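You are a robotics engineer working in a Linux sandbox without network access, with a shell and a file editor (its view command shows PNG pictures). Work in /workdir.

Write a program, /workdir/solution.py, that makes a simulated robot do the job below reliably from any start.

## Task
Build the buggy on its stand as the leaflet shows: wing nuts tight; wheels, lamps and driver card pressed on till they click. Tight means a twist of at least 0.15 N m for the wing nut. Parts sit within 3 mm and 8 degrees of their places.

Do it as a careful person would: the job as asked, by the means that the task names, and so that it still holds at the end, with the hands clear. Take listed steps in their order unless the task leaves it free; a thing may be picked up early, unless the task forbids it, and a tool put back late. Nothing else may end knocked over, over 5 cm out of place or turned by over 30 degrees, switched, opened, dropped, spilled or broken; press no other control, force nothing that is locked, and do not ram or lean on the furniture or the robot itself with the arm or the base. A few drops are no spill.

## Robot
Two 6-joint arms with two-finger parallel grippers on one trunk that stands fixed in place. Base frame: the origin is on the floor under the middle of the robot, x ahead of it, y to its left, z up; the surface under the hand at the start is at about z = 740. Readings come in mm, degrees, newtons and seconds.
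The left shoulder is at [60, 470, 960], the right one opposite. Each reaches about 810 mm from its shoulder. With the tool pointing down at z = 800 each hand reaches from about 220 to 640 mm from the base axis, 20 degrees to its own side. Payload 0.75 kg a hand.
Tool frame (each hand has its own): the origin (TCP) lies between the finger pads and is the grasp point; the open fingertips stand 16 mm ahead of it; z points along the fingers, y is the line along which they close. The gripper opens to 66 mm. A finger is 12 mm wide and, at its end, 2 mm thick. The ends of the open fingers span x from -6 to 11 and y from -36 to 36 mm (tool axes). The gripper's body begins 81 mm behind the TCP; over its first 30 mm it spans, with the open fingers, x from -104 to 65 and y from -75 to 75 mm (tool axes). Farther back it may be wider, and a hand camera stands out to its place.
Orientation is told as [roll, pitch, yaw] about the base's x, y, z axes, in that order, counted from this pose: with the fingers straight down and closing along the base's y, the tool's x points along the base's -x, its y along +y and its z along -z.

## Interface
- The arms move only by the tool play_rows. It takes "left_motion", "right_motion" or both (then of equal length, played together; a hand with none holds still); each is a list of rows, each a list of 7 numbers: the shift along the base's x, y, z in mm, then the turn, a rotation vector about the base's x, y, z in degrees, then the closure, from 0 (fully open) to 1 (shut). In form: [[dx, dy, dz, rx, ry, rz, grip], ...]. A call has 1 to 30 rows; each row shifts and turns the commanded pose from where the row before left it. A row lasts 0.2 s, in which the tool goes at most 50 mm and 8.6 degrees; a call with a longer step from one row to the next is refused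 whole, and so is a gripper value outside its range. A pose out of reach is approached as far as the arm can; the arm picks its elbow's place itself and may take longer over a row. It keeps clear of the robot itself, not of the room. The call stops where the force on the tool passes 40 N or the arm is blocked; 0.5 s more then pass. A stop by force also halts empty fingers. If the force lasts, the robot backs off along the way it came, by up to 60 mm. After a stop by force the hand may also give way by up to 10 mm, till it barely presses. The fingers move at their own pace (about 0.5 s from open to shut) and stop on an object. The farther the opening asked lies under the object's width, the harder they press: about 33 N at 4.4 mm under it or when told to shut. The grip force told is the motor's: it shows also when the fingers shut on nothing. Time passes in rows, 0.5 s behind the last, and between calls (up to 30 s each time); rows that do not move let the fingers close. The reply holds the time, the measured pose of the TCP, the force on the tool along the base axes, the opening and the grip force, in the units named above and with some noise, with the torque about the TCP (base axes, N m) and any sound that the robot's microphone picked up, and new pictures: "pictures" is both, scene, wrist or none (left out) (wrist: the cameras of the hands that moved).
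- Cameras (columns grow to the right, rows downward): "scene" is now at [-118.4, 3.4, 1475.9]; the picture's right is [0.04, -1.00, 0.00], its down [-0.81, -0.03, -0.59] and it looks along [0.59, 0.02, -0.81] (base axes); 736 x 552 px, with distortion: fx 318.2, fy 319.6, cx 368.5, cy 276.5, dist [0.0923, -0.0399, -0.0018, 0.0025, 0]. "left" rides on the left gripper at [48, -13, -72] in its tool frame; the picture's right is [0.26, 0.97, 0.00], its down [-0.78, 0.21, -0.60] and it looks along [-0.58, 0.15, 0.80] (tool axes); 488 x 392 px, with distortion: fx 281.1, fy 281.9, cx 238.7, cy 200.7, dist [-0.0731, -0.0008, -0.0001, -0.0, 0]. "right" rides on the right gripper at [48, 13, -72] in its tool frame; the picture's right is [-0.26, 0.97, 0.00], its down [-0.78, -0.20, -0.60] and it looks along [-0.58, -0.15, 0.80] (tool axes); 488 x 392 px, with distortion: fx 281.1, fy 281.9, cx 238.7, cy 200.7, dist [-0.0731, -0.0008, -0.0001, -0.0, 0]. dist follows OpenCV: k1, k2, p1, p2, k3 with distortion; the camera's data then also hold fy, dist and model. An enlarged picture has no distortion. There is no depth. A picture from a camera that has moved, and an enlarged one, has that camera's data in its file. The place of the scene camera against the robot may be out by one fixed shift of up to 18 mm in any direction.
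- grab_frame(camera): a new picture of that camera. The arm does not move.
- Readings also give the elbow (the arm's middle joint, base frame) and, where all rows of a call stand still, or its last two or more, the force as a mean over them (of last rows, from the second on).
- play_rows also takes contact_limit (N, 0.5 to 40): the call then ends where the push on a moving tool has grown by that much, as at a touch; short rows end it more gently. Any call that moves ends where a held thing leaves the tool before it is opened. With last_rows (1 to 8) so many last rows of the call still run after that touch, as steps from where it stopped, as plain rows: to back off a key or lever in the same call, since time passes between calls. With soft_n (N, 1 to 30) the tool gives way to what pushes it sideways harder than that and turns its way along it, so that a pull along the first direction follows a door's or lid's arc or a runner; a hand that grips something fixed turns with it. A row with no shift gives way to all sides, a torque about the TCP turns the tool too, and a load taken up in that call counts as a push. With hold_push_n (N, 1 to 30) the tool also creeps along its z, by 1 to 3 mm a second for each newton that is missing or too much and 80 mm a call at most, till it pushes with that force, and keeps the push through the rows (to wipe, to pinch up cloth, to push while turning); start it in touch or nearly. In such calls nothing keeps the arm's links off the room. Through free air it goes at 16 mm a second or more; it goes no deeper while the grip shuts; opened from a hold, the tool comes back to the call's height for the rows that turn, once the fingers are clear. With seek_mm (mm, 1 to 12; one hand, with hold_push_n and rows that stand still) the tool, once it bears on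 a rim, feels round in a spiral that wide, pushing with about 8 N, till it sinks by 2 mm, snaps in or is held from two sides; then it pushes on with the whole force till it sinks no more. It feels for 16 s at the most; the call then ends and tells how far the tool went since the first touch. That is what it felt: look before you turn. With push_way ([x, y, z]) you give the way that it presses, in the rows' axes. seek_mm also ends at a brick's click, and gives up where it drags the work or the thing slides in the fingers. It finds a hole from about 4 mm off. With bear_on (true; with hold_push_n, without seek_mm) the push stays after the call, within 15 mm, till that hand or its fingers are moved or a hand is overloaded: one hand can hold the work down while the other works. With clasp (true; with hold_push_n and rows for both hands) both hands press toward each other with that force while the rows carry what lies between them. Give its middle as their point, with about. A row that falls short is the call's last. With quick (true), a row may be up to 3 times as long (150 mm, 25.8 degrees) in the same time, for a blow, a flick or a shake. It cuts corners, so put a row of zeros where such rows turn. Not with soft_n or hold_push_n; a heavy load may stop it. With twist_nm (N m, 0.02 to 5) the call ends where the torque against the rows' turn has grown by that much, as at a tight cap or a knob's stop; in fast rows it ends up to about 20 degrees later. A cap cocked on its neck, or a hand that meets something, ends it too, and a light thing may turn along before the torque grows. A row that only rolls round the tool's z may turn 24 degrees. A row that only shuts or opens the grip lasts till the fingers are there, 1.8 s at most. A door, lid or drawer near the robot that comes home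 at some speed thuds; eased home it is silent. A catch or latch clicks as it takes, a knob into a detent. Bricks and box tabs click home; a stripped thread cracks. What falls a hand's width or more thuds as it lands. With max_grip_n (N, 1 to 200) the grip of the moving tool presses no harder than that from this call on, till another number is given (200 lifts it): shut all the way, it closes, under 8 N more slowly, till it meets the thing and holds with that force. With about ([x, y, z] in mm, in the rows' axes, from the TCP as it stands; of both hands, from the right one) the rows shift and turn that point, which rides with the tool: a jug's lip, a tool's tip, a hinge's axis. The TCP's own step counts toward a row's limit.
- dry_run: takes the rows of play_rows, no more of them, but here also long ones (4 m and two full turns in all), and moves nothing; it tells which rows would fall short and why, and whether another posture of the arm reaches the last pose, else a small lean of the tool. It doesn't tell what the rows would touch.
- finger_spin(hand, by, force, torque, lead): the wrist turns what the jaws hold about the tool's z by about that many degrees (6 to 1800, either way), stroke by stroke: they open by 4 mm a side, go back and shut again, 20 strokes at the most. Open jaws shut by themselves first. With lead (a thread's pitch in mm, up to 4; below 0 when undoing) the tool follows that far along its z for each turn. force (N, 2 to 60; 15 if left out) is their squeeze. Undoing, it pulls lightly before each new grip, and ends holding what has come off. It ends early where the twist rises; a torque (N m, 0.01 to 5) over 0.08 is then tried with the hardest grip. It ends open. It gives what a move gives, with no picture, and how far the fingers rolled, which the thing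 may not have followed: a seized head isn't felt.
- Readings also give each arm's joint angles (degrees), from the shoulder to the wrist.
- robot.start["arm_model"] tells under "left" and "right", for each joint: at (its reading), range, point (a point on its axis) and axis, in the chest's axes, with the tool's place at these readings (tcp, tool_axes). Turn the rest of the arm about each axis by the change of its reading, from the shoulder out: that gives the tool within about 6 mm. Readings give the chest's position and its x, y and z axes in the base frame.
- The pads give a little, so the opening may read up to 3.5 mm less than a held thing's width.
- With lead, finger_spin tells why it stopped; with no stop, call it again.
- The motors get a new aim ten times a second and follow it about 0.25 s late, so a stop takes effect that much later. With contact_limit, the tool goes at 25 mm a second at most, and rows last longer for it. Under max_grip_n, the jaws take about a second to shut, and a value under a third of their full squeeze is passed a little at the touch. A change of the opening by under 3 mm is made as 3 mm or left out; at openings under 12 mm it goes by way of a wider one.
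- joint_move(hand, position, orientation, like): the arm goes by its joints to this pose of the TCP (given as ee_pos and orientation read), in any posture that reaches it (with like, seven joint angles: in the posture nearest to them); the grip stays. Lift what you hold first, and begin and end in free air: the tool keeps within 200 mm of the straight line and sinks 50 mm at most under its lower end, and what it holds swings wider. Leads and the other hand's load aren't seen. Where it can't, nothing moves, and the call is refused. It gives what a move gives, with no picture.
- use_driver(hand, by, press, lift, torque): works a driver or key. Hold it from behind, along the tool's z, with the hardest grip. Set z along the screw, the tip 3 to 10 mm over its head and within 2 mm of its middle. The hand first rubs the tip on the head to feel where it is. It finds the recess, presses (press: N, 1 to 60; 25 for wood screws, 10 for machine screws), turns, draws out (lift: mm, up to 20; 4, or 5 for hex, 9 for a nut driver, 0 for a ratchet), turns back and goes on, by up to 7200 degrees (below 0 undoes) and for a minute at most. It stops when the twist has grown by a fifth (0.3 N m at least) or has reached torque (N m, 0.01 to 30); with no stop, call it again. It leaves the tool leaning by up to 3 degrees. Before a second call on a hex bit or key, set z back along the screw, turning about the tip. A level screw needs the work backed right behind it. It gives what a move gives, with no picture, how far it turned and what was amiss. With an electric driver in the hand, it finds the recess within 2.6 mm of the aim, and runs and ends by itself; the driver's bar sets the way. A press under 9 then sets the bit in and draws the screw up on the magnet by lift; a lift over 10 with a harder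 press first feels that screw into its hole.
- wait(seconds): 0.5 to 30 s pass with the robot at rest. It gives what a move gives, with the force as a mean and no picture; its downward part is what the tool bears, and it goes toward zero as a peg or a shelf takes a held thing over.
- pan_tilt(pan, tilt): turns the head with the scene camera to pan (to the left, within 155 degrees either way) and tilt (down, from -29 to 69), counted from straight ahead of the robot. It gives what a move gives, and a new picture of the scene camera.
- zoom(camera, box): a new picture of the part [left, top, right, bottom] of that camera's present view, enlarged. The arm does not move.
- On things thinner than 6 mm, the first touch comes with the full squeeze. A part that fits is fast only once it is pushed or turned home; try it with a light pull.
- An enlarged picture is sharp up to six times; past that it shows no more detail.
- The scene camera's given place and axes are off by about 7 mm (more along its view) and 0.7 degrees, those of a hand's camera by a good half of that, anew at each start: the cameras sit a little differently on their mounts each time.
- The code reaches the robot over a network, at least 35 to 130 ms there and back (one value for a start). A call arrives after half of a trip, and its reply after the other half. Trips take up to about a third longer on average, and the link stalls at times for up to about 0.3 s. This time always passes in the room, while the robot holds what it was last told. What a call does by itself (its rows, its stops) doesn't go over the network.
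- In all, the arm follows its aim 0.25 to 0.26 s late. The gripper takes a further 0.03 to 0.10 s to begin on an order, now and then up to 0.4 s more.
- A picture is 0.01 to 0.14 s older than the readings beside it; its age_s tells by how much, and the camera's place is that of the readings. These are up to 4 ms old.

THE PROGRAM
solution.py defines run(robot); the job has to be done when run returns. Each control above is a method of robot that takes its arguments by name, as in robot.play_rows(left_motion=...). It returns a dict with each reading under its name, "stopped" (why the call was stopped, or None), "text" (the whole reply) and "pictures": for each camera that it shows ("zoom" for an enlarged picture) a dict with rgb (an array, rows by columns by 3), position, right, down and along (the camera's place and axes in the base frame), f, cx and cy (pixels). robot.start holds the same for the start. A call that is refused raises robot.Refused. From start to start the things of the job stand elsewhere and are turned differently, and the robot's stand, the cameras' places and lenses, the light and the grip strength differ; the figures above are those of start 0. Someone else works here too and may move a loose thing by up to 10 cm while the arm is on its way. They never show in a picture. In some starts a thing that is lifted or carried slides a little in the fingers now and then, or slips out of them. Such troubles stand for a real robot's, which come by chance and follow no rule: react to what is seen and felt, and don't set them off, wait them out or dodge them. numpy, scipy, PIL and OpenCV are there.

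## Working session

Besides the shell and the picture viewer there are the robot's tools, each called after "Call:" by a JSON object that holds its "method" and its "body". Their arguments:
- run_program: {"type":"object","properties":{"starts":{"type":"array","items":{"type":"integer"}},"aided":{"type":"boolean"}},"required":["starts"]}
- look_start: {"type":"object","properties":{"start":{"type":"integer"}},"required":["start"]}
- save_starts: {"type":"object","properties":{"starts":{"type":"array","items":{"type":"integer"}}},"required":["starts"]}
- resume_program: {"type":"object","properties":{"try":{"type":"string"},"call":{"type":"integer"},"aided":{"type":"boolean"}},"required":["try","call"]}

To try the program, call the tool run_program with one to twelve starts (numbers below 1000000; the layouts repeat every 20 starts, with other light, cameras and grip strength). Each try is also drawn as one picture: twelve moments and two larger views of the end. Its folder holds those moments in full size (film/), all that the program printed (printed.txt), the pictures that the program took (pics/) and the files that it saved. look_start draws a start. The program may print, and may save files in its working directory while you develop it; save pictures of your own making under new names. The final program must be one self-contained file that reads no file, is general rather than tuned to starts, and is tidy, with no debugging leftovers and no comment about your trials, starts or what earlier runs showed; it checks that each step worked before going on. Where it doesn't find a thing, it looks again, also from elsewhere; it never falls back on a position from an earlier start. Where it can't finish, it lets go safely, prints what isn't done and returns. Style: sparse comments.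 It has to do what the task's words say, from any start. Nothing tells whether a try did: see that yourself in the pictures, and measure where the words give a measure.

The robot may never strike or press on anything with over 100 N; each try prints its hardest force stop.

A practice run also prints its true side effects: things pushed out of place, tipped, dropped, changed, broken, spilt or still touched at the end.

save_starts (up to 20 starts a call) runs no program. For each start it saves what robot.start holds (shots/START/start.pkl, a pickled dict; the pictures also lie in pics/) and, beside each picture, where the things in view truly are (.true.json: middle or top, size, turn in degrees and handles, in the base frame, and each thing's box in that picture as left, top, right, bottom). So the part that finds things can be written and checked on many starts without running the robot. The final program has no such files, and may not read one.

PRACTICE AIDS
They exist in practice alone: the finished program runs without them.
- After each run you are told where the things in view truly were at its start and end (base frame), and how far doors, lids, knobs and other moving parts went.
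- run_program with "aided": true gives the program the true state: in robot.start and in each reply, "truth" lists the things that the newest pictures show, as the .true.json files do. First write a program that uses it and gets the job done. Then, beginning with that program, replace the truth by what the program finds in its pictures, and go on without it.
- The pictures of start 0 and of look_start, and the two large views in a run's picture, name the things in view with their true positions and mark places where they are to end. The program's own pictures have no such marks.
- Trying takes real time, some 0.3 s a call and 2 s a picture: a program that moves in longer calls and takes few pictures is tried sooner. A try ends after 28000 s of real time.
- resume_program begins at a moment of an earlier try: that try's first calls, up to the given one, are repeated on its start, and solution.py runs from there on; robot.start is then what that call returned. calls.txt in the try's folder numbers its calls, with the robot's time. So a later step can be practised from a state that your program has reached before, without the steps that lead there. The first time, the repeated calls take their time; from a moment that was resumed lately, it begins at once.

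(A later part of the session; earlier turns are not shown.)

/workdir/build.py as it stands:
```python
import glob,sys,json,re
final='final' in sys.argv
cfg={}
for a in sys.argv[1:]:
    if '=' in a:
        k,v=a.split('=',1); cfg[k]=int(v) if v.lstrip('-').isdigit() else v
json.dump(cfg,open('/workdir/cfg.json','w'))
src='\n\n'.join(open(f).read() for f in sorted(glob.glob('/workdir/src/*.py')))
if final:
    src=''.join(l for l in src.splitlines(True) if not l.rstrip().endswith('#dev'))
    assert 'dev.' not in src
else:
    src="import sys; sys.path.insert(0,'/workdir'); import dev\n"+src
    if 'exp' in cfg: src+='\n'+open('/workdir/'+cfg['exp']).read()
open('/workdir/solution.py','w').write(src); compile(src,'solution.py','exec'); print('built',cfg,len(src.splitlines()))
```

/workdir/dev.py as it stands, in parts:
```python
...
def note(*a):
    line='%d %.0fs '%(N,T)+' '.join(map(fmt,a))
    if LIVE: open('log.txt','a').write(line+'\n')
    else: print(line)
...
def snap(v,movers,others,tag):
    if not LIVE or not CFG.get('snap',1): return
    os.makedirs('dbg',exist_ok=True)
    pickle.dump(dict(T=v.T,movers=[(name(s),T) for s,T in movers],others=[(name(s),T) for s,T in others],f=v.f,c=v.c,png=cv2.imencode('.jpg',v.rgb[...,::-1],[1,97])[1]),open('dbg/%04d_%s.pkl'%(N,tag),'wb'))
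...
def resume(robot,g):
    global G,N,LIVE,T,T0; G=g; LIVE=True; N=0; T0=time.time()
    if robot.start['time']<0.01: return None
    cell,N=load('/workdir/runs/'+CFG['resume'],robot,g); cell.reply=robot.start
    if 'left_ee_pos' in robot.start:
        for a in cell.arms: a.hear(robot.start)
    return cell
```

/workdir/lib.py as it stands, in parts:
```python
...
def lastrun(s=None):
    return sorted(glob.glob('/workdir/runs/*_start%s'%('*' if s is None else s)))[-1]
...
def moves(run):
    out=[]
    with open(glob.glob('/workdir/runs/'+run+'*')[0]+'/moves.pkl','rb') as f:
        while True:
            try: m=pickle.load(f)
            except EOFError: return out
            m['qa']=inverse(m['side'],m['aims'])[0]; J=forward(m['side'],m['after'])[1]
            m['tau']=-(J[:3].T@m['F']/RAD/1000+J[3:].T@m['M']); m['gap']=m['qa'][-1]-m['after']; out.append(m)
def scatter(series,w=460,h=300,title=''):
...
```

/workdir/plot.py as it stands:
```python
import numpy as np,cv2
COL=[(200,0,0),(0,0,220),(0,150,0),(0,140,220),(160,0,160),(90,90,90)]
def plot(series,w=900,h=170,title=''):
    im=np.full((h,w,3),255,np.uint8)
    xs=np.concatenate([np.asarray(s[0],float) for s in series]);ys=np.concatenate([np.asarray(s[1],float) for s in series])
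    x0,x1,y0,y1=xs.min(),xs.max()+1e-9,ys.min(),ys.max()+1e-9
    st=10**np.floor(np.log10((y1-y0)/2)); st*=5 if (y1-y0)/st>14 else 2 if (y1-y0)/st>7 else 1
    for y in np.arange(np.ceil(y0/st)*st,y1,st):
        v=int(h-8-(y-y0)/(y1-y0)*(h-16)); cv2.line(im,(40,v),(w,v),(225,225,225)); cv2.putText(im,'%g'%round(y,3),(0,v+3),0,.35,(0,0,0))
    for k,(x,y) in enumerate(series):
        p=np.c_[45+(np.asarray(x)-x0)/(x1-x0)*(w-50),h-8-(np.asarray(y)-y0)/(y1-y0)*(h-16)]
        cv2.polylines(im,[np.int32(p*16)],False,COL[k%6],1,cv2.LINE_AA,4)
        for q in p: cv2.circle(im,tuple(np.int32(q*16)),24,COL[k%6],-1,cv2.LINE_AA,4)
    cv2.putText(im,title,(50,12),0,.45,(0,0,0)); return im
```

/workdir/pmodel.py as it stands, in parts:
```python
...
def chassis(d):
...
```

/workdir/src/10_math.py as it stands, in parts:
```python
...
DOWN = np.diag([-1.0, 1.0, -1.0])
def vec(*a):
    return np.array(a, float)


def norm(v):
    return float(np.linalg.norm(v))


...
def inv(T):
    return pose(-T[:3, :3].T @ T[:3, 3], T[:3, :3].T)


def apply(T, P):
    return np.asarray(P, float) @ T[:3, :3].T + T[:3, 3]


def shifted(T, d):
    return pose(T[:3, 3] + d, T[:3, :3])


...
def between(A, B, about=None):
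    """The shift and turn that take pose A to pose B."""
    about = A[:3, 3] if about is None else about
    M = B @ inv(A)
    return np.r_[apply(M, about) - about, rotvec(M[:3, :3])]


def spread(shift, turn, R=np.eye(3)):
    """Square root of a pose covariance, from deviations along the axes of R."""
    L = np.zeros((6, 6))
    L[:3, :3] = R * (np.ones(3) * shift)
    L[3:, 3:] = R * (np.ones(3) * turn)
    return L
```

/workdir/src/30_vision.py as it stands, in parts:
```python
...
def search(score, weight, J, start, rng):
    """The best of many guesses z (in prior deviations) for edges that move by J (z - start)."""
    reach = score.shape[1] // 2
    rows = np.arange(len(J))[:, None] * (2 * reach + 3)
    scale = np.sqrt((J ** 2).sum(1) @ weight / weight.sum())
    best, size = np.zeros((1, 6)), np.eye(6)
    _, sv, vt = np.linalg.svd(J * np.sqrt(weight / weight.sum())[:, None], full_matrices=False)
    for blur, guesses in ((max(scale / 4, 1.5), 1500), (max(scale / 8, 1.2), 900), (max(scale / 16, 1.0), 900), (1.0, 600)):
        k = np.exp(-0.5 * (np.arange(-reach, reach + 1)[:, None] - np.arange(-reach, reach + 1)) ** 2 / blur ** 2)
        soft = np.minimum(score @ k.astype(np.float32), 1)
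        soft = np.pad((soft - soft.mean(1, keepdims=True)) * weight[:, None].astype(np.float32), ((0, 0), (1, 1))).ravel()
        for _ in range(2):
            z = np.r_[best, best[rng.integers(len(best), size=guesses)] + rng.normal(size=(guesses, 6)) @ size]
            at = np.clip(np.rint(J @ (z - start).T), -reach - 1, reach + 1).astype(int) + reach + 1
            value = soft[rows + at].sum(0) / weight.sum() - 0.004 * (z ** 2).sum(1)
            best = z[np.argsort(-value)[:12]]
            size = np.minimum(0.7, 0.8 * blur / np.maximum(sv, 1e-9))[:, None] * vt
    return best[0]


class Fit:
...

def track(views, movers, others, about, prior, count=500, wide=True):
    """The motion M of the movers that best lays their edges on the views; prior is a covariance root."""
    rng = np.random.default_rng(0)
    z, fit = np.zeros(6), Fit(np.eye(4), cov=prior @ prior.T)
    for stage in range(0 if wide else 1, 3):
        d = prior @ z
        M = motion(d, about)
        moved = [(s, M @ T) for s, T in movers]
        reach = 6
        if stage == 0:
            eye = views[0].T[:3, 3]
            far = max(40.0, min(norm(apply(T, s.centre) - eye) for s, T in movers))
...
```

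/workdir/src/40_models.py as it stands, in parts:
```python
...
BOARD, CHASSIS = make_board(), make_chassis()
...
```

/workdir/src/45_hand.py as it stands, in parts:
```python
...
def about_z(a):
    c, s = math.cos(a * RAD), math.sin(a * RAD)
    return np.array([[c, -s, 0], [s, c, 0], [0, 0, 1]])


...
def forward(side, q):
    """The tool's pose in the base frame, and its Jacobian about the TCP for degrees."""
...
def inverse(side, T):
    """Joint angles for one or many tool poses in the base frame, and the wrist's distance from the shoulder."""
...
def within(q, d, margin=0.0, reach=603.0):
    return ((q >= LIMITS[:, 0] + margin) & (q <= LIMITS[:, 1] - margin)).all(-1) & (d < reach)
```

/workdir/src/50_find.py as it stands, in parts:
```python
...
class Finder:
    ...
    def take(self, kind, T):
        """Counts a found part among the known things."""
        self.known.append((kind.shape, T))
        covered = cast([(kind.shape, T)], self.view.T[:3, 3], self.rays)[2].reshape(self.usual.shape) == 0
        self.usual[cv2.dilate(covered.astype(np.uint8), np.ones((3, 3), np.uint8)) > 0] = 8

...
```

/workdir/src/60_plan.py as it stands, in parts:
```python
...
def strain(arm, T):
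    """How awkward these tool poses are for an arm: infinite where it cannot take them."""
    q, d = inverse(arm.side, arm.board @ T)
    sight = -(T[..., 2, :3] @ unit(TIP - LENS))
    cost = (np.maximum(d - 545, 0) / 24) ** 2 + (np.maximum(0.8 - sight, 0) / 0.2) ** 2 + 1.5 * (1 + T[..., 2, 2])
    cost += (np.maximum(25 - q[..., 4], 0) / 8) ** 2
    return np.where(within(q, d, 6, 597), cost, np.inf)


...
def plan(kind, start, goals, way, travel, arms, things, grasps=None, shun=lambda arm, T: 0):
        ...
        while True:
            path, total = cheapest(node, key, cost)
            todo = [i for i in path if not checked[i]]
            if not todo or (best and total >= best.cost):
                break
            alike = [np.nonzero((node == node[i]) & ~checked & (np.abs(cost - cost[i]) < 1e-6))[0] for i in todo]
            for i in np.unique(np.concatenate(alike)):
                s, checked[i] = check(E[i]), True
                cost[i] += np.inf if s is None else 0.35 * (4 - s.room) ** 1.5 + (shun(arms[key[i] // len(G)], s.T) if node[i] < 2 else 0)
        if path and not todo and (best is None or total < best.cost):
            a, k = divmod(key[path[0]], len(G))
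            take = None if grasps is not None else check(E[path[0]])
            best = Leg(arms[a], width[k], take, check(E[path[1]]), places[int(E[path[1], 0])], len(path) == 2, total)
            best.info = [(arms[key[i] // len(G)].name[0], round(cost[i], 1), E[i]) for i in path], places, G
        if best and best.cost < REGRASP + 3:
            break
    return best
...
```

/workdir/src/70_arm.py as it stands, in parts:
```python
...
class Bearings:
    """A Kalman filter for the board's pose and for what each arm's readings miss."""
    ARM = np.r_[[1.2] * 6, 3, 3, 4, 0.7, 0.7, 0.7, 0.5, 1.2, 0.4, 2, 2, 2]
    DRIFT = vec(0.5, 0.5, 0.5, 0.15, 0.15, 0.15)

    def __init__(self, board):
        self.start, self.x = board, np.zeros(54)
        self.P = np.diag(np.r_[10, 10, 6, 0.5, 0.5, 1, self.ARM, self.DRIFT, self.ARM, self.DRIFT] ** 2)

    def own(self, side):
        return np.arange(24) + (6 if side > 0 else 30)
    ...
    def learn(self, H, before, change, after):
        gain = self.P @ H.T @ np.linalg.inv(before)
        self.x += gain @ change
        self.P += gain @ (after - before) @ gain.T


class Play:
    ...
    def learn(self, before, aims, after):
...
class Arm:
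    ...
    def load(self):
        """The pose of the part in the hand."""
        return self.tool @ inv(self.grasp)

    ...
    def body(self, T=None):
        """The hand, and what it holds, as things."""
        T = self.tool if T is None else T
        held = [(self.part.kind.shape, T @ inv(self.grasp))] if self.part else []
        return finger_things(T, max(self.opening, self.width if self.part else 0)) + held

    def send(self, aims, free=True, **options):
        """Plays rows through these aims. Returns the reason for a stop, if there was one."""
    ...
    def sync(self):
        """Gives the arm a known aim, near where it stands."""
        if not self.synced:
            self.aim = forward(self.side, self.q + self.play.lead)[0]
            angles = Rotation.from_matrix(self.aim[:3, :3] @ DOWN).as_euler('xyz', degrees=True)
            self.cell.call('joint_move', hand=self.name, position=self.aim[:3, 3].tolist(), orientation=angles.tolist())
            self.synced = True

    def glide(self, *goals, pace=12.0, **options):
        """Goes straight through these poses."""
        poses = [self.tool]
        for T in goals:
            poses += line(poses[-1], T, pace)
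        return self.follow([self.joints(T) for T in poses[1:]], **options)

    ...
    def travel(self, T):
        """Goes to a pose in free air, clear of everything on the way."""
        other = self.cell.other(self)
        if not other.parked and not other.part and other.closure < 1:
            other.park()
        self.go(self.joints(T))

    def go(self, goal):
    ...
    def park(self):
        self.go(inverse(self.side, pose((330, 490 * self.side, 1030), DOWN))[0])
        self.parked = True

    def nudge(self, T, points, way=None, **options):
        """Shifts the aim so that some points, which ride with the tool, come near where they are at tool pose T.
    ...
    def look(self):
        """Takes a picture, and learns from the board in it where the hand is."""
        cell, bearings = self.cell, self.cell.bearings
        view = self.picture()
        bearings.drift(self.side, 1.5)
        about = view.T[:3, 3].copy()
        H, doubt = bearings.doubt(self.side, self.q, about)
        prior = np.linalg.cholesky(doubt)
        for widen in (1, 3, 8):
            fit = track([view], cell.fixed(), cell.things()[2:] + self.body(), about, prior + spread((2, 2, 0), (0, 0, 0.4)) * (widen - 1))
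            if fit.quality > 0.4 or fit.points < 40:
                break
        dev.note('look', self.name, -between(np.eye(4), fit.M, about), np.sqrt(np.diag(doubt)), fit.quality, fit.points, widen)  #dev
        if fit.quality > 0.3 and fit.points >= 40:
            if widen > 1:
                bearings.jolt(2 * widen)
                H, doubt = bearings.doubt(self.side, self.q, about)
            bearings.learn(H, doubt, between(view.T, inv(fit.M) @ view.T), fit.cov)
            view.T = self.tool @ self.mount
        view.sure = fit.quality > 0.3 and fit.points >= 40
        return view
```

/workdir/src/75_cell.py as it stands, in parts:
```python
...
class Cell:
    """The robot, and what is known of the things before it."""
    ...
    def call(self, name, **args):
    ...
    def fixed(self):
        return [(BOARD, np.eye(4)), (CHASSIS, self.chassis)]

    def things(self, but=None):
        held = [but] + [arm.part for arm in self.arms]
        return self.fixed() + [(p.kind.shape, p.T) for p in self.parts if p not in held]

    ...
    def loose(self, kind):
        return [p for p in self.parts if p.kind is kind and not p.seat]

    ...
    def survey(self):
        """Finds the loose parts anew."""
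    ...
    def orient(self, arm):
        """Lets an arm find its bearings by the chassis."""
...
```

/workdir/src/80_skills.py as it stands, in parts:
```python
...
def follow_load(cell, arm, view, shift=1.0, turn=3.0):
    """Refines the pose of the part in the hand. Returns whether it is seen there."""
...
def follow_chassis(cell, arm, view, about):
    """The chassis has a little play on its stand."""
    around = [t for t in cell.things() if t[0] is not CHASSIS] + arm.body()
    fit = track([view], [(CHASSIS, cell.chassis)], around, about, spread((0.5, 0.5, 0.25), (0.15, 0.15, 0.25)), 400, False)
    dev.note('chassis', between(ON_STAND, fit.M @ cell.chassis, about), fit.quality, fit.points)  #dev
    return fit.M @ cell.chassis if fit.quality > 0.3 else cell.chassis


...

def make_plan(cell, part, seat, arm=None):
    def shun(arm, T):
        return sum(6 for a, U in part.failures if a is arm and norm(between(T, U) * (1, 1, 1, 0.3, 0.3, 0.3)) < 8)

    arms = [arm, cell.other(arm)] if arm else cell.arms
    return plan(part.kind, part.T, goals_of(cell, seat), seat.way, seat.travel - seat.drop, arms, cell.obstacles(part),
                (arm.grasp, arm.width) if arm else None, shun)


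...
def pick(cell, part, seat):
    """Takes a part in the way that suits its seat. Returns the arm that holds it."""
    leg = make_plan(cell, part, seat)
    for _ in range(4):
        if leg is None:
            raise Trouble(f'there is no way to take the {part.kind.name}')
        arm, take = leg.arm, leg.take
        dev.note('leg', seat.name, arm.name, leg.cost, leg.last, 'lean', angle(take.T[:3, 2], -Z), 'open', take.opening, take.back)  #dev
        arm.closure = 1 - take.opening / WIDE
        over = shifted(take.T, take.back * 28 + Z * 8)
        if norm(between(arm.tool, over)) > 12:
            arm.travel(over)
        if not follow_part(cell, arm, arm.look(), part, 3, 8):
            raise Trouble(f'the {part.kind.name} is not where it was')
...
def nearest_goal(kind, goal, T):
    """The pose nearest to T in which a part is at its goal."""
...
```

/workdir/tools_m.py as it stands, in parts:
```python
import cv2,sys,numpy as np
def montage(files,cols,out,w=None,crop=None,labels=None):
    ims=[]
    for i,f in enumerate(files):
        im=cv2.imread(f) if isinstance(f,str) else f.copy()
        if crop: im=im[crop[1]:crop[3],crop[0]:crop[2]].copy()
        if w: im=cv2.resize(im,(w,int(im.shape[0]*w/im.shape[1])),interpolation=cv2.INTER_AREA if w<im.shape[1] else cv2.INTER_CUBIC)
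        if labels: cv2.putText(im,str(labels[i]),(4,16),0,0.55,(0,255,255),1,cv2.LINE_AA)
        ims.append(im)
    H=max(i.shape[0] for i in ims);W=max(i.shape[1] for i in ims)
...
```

View /workdir/tmp/a.png

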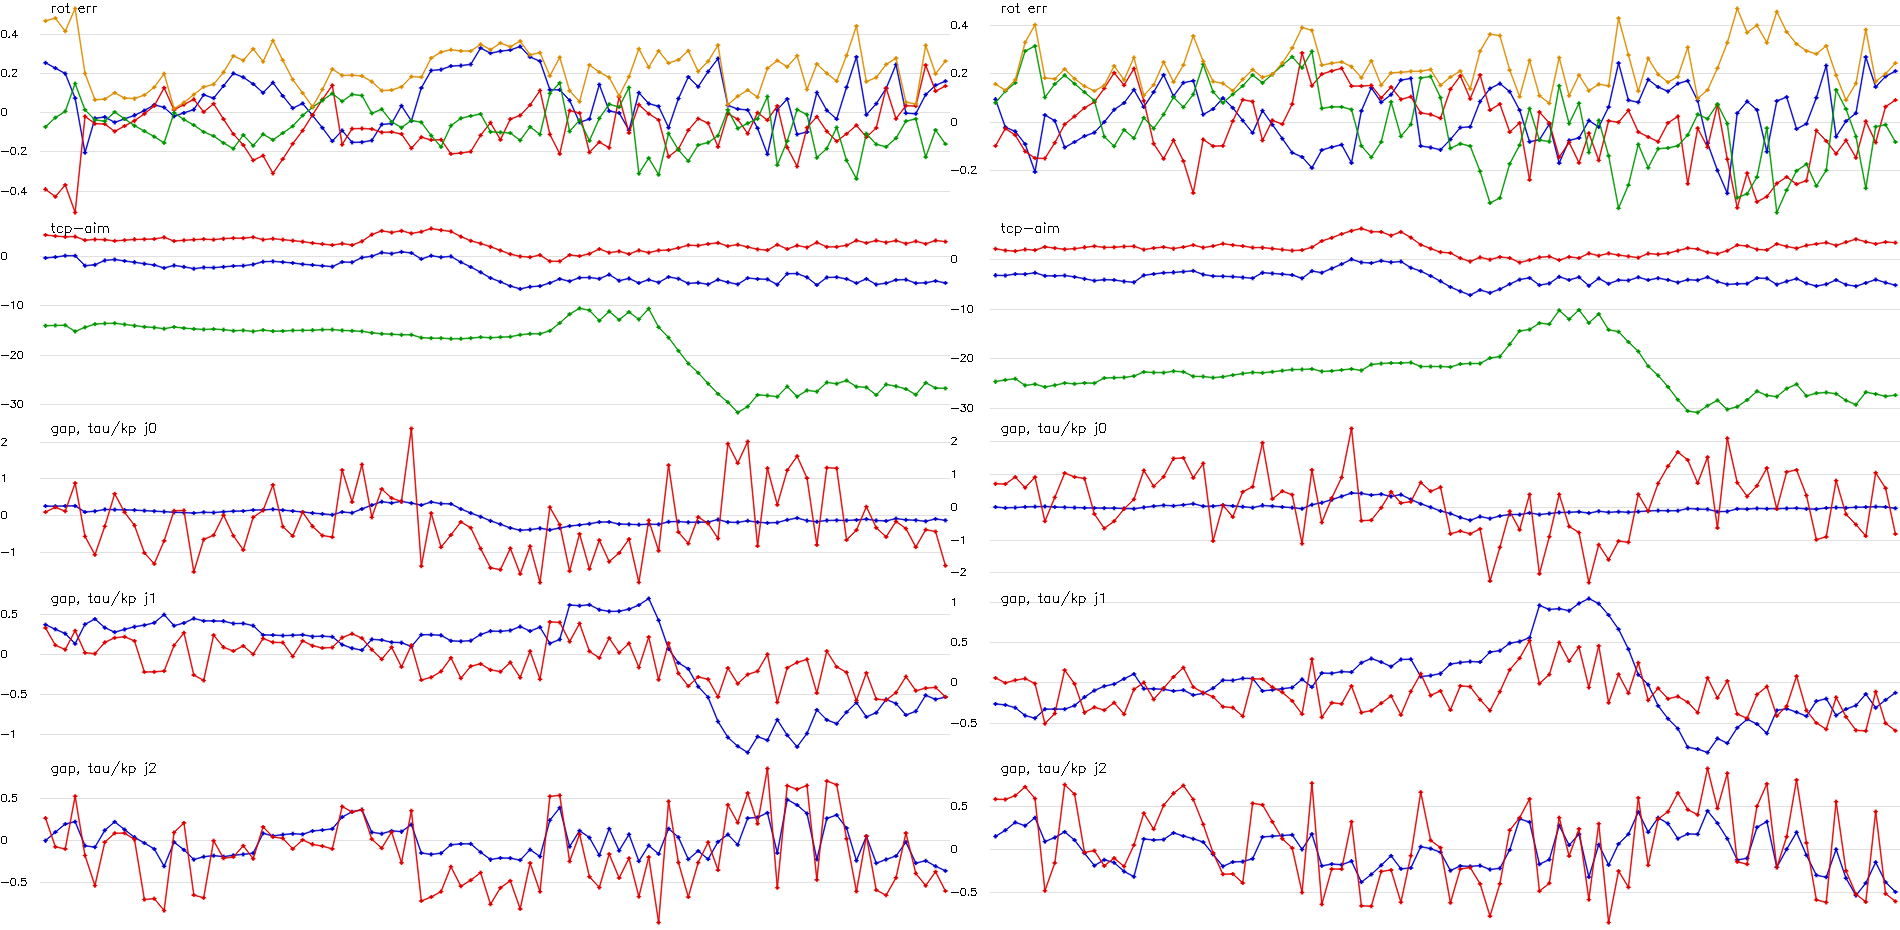

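```bash
cd /workdir && cat > e1.py <<'EOF'
def run(robot):
    dev.resume(robot,globals())
    cell=Cell(robot); arm=cell.arms[0]; cell.arms[1].park(); arm.park()
    q=vec(42,48,50,25,55,30)
    arm.go(q); qa=inverse(1,arm.aim)[0]
    import pickle
    L=[]; E5=np.eye(6)[5]; sg=[1]
    def rec(tag,qa,t): L.append((tag,qa.copy(),arm.q,arm.force,arm.moment,cell.reply['left_joint angles'],cell.reply['time']-t))
    def jm(qa,tag):
        sg[0]*=-1; qa=qa+E5*sg[0]*.5
        T=forward(1,qa)[0]; t=cell.reply['time']
        r=cell.call('joint_move',hand='left',position=T[:3,3].tolist(),orientation=Rotation.from_matrix(T[:3,:3]@DOWN).as_euler('xyz',degrees=True).tolist())
        arm.aim=T; rec(tag,qa,t)
    def r1(qa,tag):
        t=cell.reply['time']; arm.send([forward(1,qa+E5*1.2)[0],forward(1,qa)[0]]); rec(tag,qa,t)
    def r4(qa,tag):
        t=cell.reply['time']; arm.send([forward(1,qa+E5*4)[0],forward(1,qa)[0]]); rec(tag,qa,t)
    for f in (jm,r1,r4):
        jm(qa,'s')
        for j,st,n in ((4,.1,6),(3,.1,6),(0,.15,6),(1,.25,8),(2,.25,8)):
            for s in (1,-1):
                for k in range(n):
                    qa[j]+=s*st; f(qa,f.__name__)
    pickle.dump(L,open('e.pkl','wb'))
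EOF
python build.py exp=e1.py
cat > t30.py <<'EOF'
from lib import *
from plot import plot
L=pickle.load(open(lastrun()+'/e.pkl','rb')); cols=[]
for tag in sys.argv[1:]:
    M=[l for l in L if l[0]==tag]; n=np.arange(len(M)); qa=np.array([m[1] for m in M]); q=np.array([m[2] for m in M]); F=np.array([m[3] for m in M]); Mo=np.array([m[4] for m in M])
    ims=[plot([(n,qa[:,j]-qa[-1,j]),(n,q[:,j]-qa[-1,j])],w=1900//(len(sys.argv)-1),h=150,title='%s j%d'%(tag,j)) for j in range(6)]
    cols.append(np.vstack(ims))
cv2.imwrite('tmp/a.png',np.hstack(cols))
EOF
```

```text
built {'exp': 'e1.py'} 1791
```

Call:
{"method": "run_program", "body": {"starts": [0]}}

```text
start 0: the program ran to its end; ended at 219 s after 212 calls; force stops 0; side effects: none; picture: runs/017_start0/film.png
truly, at the start (base frame, mm): yellow drive motor middle [405.0, 282.0, 760.0], turned 0.0 degrees; yellow drive motor middle [534.0, 282.0, 760.0], turned -180.0 degrees; yellow drive motor middle [406.0, -182.0, 760.0], turned 0.0 degrees; yellow drive motor middle [535.0, -182.0, 760.0], turned -180.0 degrees; teal clamp bar middle [457.0, 390.0, 760.0], turned -90.0 degrees; teal clamp bar middle [509.0, 390.0, 760.0], turned -90.0 degrees; grey bumper middle [562.0, 460.0, 755.0], turned -123.0 degrees; block battery middle [489.0, -230.0, 773.0], turned 120.0 degrees; flag mast middle [580.0, -303.0, 801.0], turned -90.0 degrees; red wheel middle [363.0, 184.0, 775.0], turned 0.0 degrees; red wheel middle [453.0, 184.0, 775.0], turned -180.0 degrees; red wheel middle [364.0, -84.0, 775.0], turned 0.0 degrees; red wheel middle [454.0, -84.0, 775.0], turned -180.0 degrees; wing nut middle [355.0, 415.0, 755.0], turned 162.0 degrees; amber lamp middle [254.0, -290.0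, 747.0], turned 82.0 degrees; wing nut middle [409.0, 351.0, 755.0], turned -34.0 degrees
truly, at the end (base frame, mm): yellow drive motor middle [405.0, 282.0, 760.0], turned 0.0 degrees; yellow drive motor middle [534.0, 282.0, 760.0], turned -180.0 degrees; yellow drive motor middle [406.0, -182.0, 760.0], turned 0.0 degrees; yellow drive motor middle [535.0, -182.0, 760.0], turned -180.0 degrees; teal clamp bar middle [457.0, 390.0, 760.0], turned -90.0 degrees; teal clamp bar middle [509.0, 390.0, 760.0], turned -90.0 degrees; grey bumper middle [562.0, 460.0, 755.0], turned -123.0 degrees; block battery middle [489.0, -230.0, 773.0], turned 120.0 degrees; flag mast middle [580.0, -303.0, 801.0], turned -90.0 degrees; red wheel middle [363.0, 184.0, 775.0], turned 0.0 degrees; red wheel middle [453.0, 184.0, 775.0], turned -180.0 degrees; red wheel middle [364.0, -84.0, 775.0], turned 0.0 degrees; red wheel middle [454.0, -84.0, 775.0], turned -180.0 degrees; wing nut middle [355.0, 415.0, 755.0], turned 162.0 degrees; amber lamp middle [254.0, -290.0, 747.0], turned 82.0 degrees; wing nut middle [409.0, 351.0, 755.0], turned -34.0 degrees
```

```bash
cd /workdir && python t30.py jm r1 r4
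```

```text
(no output)
```

View /workdir/tmp/a.png

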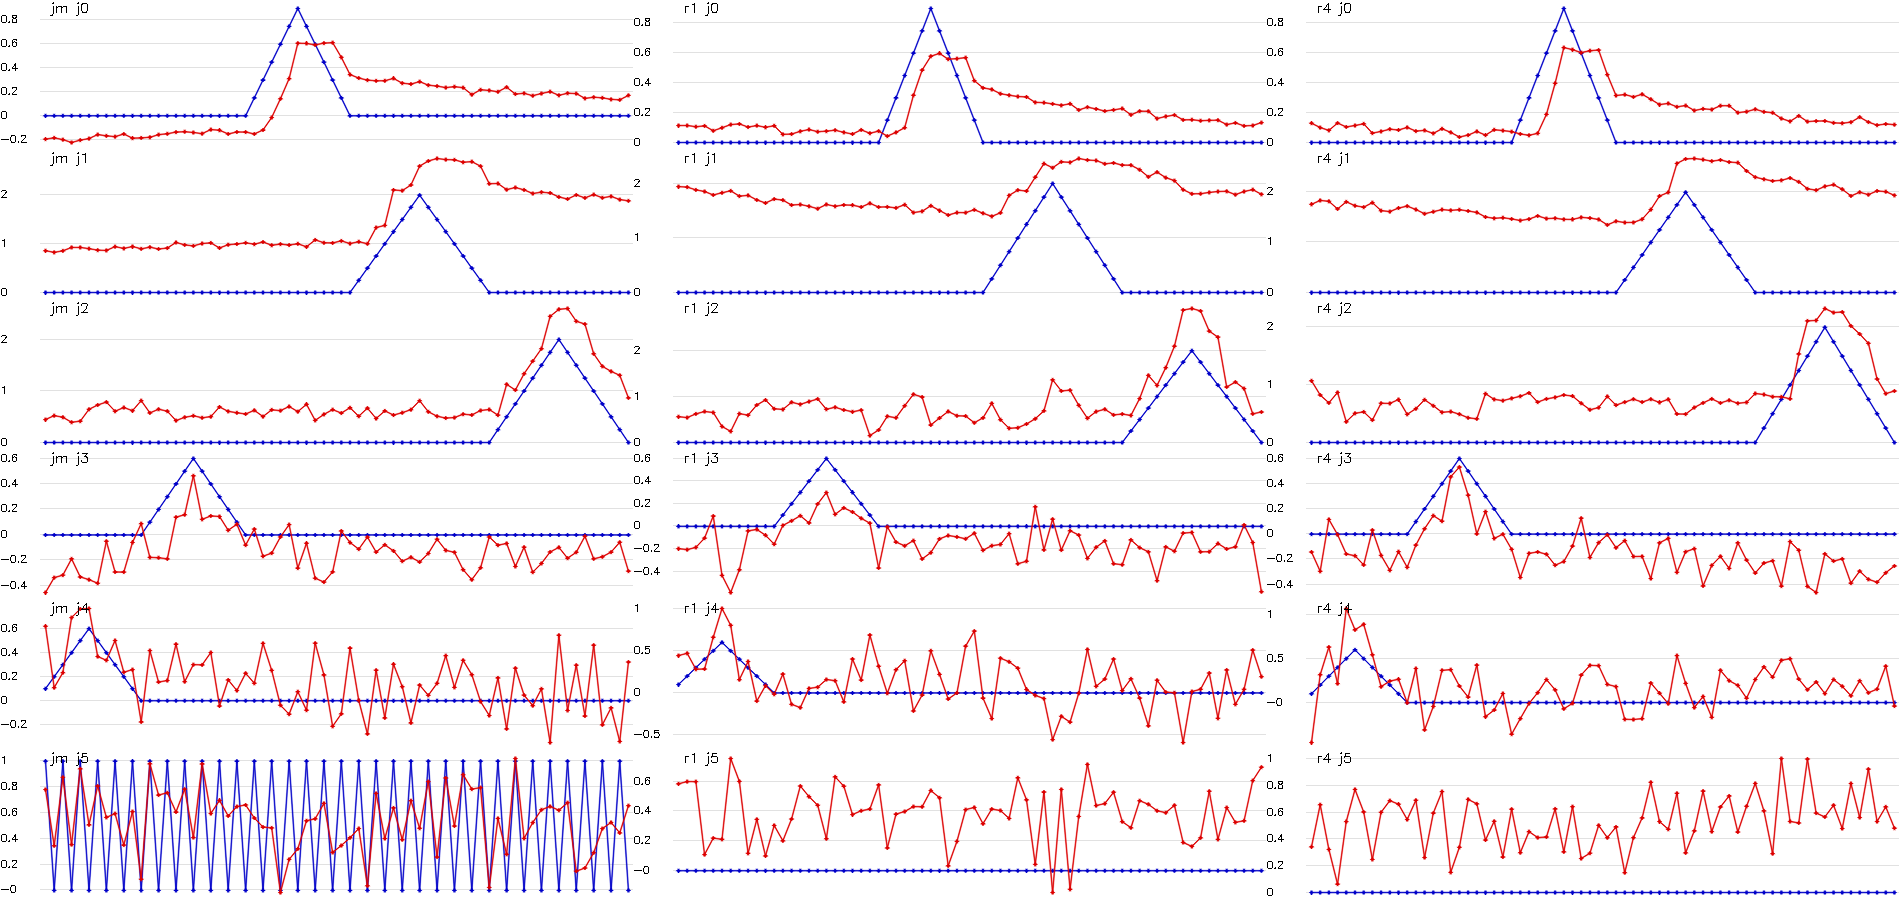

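```bash
cd /workdir && export OMP_NUM_THREADS=1 && cat > t32.py <<'EOF'
from lib import *
M=moves('015'); rows=[]
last={}
for m in M:
    p=last.get(m['side']); last[m['side']]=m
    if p is None or abs(m['gap']).max()>4 or abs(p['gap']).max()>4: continue
    d=between(m['aims'][0],m['aims'][-1]); 
    rows.append((norm(d[:3]),norm(d[3:]),*(m['gap']-p['gap'])[3:],*(m['qa'][-1]-m['qa'][0])[3:]))
R=np.array(rows); pure=(R[:,1]<1e-6)&(R[:,0]>0)
print('pure',pure.sum(),R[pure,2:5].std(0),'turn',R[R[:,1]>1e-6,2:5].std(0),'still',R[R[:,0]<1e-9,2:5].std(0))
ims=[scatter([(R[pure,5+j],R[pure,2+j]),(R[~pure&(abs(R[:,5+j])<3),5+j],R[~pure&(abs(R[:,5+j])<3),2+j])],w=600,h=380,title='dgap vs daim j%d'%(j+3)) for j in range(3)]
ims+=[scatter([(R[pure,0],R[pure,2+j])],w=600,h=380,title='dgap vs |u| j%d'%(j+3)) for j in range(3)]
montage(ims,3,'tmp/a.png')
EOF
python t32.py
```

```text
pure 124 [0.21 0.2  0.41] turn [0.37 0.35 0.59] still [0.2  0.19 0.26]
```

View /workdir/tmp/a.png

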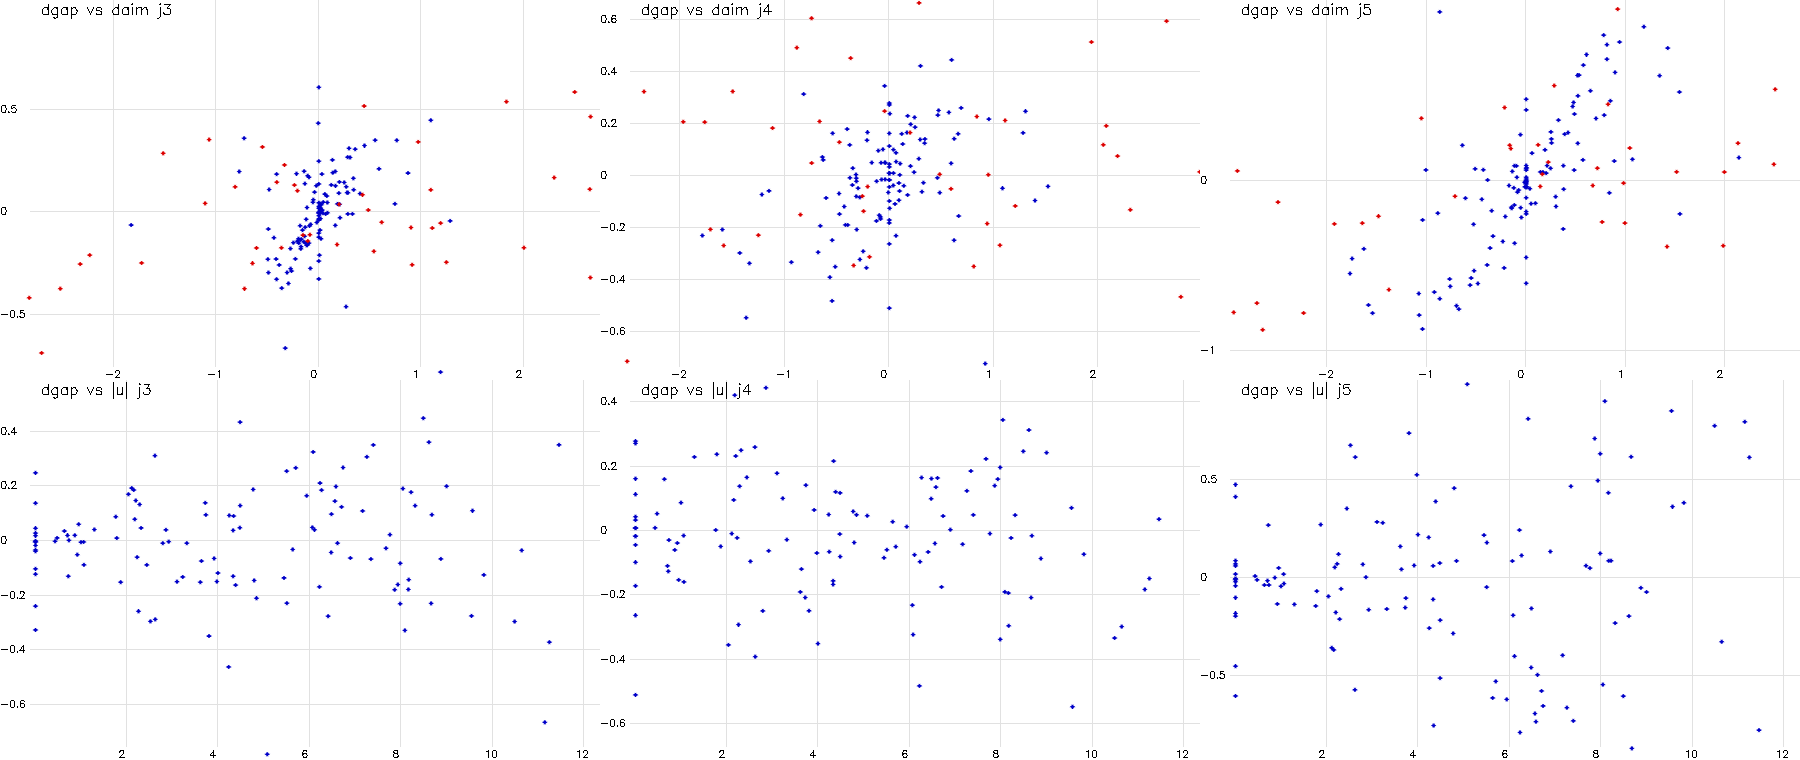

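```bash
cd /workdir && python - <<'EOF'
def sub(p,*pairs):
    s=open('/workdir/src/'+p).read()
    for a,b in zip(pairs[::2],pairs[1::2]):
        assert a in s,(p,a); s=s.replace(a,b)
    open('/workdir/src/'+p,'w').write(s)
sub('30_vision.py',"best, size = np.zeros((1, 6)), np.eye(6)","best, size = start[None], np.eye(6)",
"def track(views, movers, others, about, prior, count=500, wide=True):","def track(views, movers, others, about, prior, count=500, wide=True, z=np.zeros(6)):",
"    z, fit = np.zeros(6), Fit(np.eye(4), cov=prior @ prior.T)","    fit = Fit(np.eye(4), cov=prior @ prior.T)")
sub('60_plan.py',"    cost += (np.maximum(25 - q[..., 4], 0) / 8) ** 2\n    return np.where(within(q, d, 6, 597), cost, np.inf)",
"    cost += (np.maximum(25 - q[..., 4], 0) / 8) ** 2 + (np.maximum(abs(q[..., 5]) - 110, 0) / 50) ** 2\n    return np.where(within(q, d, vec(6, 6, 6, 20, 6, 17), 597), cost, np.inf)")
sub('70_arm.py',"ARM = np.r_[[1.2] * 6, 3, 3, 4,","ARM = np.r_[1.2, 1.2, 1.5, 2.5, 2.5, 2.5, 3, 3, 4,",
"""        H, doubt = bearings.doubt(self.side, self.q, about)
        prior = np.linalg.cholesky(doubt)
        for widen in (1, 3, 8):
            fit = track([view], cell.fixed(), cell.things()[2:] + self.body(), about, prior + spread((2, 2, 0), (0, 0, 0.4)) * (widen - 1))
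            if fit.quality > 0.4 or fit.points < 40:
                break
        dev.note('look', self.name, -between(np.eye(4), fit.M, about), np.sqrt(np.diag(doubt)), fit.quality, fit.points, widen)  #dev
        if fit.quality > 0.3 and fit.points >= 40:
            if widen > 1:
                bearings.jolt(2 * widen)
                H, doubt = bearings.doubt(self.side, self.q, about)
            bearings.learn(H, doubt, between(view.T, inv(fit.M) @ view.T), fit.cov)
            view.T = self.tool @ self.mount
        view.sure = fit.quality > 0.3 and fit.points >= 40
        return view
""","""        calm, rng, best = bearings.P.copy(), np.random.default_rng(0), None
        for trial, jolt in enumerate((0, 0, 0, 3, 3, 8, 8, 0, 0, 8)):
            bearings.P = calm.copy()
            bearings.jolt(jolt)
            H, doubt = bearings.doubt(self.side, self.q, about)
            fit = track([view], cell.fixed(), cell.things()[2:] + self.body(), about, np.linalg.cholesky(doubt),
                        z=rng.normal(size=6) * (trial > 0))
            if best is None or fit.quality > best[0].quality + 0.05:
                best = fit, H, doubt, bearings.P
            if fit.quality > 0.45 or fit.points < 40:
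                break
        fit, H, doubt, P = best
        dev.note('look', self.name, -between(np.eye(4), fit.M, about), np.sqrt(np.diag(doubt)), fit.quality, fit.points, trial)  #dev
        view.sure = fit.quality > 0.33 and fit.points >= 40
        bearings.P = P if view.sure else calm
        if view.sure:
            bearings.learn(H, doubt, between(view.T, inv(fit.M) @ view.T), fit.cov)
            view.T = self.tool @ self.mount
        return view
""")
sub('80_skills.py',"""        leg = make_plan(cell, part, seat)
        if leg and leg.arm is arm and norm(between(take.T, leg.take.T)) < 14:
            break
""","""        leg = make_plan(cell, part, seat, near=take.T)
        if leg and leg.arm is arm and norm(between(take.T, leg.take.T)) < 14:
            break
""","""def make_plan(cell, part, seat, arm=None):
    def shun(arm, T):
        return sum(6 for a, U in part.failures if a is arm and norm(between(T, U) * (1, 1, 1, 0.3, 0.3, 0.3)) < 8)
""","""def make_plan(cell, part, seat, arm=None, near=None):
    def shun(arm, T):
        cost = sum(6 for a, U in part.failures if a is arm and norm(between(T, U) * (1, 1, 1, 0.3, 0.3, 0.3)) < 8)
        return cost + (0 if near is None else min(1.5, norm(between(near, T)) / 15))
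""")
sub('60_plan.py',"(shun(arms[key[i] // len(G)], s.T) if node[i] < 2 else 0)","(shun(arms[key[i] // len(G)], s.T) if node[i] == 0 else 0)")
EOF
cat > ed.py <<'EOF'
def sub(p,*pairs):
    s=open('/workdir/src/'+p).read()
    for a,b in zip(pairs[::2],pairs[1::2]):
        assert a in s,(p,a); s=s.replace(a,b)
    open('/workdir/src/'+p,'w').write(s)
EOF
cat > e2.py <<'EOF'
import os
def run(robot):
    dev.resume(robot,globals())
    S=int(os.getcwd().split('start')[-1])
    cell=Cell(robot); cell.survey()
    seat=[s for s in cell.seats if s.name=={0:'flag mast',4:'front clamp bar',9:'battery',10:'front left motor'}[S]][0]
    cell.orient(cell.arms[0 if S in(4,10) else 1])
    goal=cell.chassis@seat.T
    part=min(cell.loose(seat.kind),key=lambda p:norm(p.T[:3,3]-goal[:3,3]))
    arm=pick(cell,part,seat); leg=make_plan(cell,part,seat,arm); kind,way=part.kind,seat.way
    goal=leg.to; inward=goal[:3,:3].T@way; keys=vec(*kind.keys)+inward*(kind.shape.points@inward).max()
    def state(tag=''):
        off=apply(arm.load,keys)-apply(goal,keys); out=-off@way
        dev.note('  ',tag,'aside',(off+np.outer(out,way))[:,:2].ravel(),'out',out-seat.travel,'turn',between(goal,arm.load)[3:],'F',arm.force)
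    def measure(tag):
        nonlocal goal
        view=arm.look(); follow_load(cell,arm,view,1.5,4); ch=follow_chassis(cell,arm,view,goal[:3,3]); goal=nearest_goal(kind,ch@seat.T,arm.load); state(tag)
        dev.snap(view,arm.body()[2:]+[(CHASSIS,ch)],cell.things()[2:]+arm.body()[:2],'ins')
    at=lambda out,d=0:shifted(goal,-way*out+d)@arm.grasp
    arm.travel(at(seat.travel+25)); measure('far')
    for k in range(8):
        d=about_z(k*90+45*(k>3))@X*1.8
        arm.sync(); arm.glide(at(seat.travel+12,d),at(seat.travel+4,d),pace=5); arm.nudge(at(seat.travel+3,d),apply(arm.load,keys),way); measure('HOVER')
        t=cell.reply['time']
        arm.send([arm.aim]*2,hold_push_n=8,seek_mm=4,push_way=[0,0,-1])
        dev.note('SEEK',cell.reply['time']-t,cell.reply['text'].split('\n')[-1][:260]); measure('AFTER')
        arm.glide(shifted(arm.tool,Z*(10+max(0,seat.travel+(arm.load-goal)[:3,3]@way))),pace=5)
EOF
python build.py exp=e2.py
```

```text
built {'exp': 'e2.py'} 1799
```

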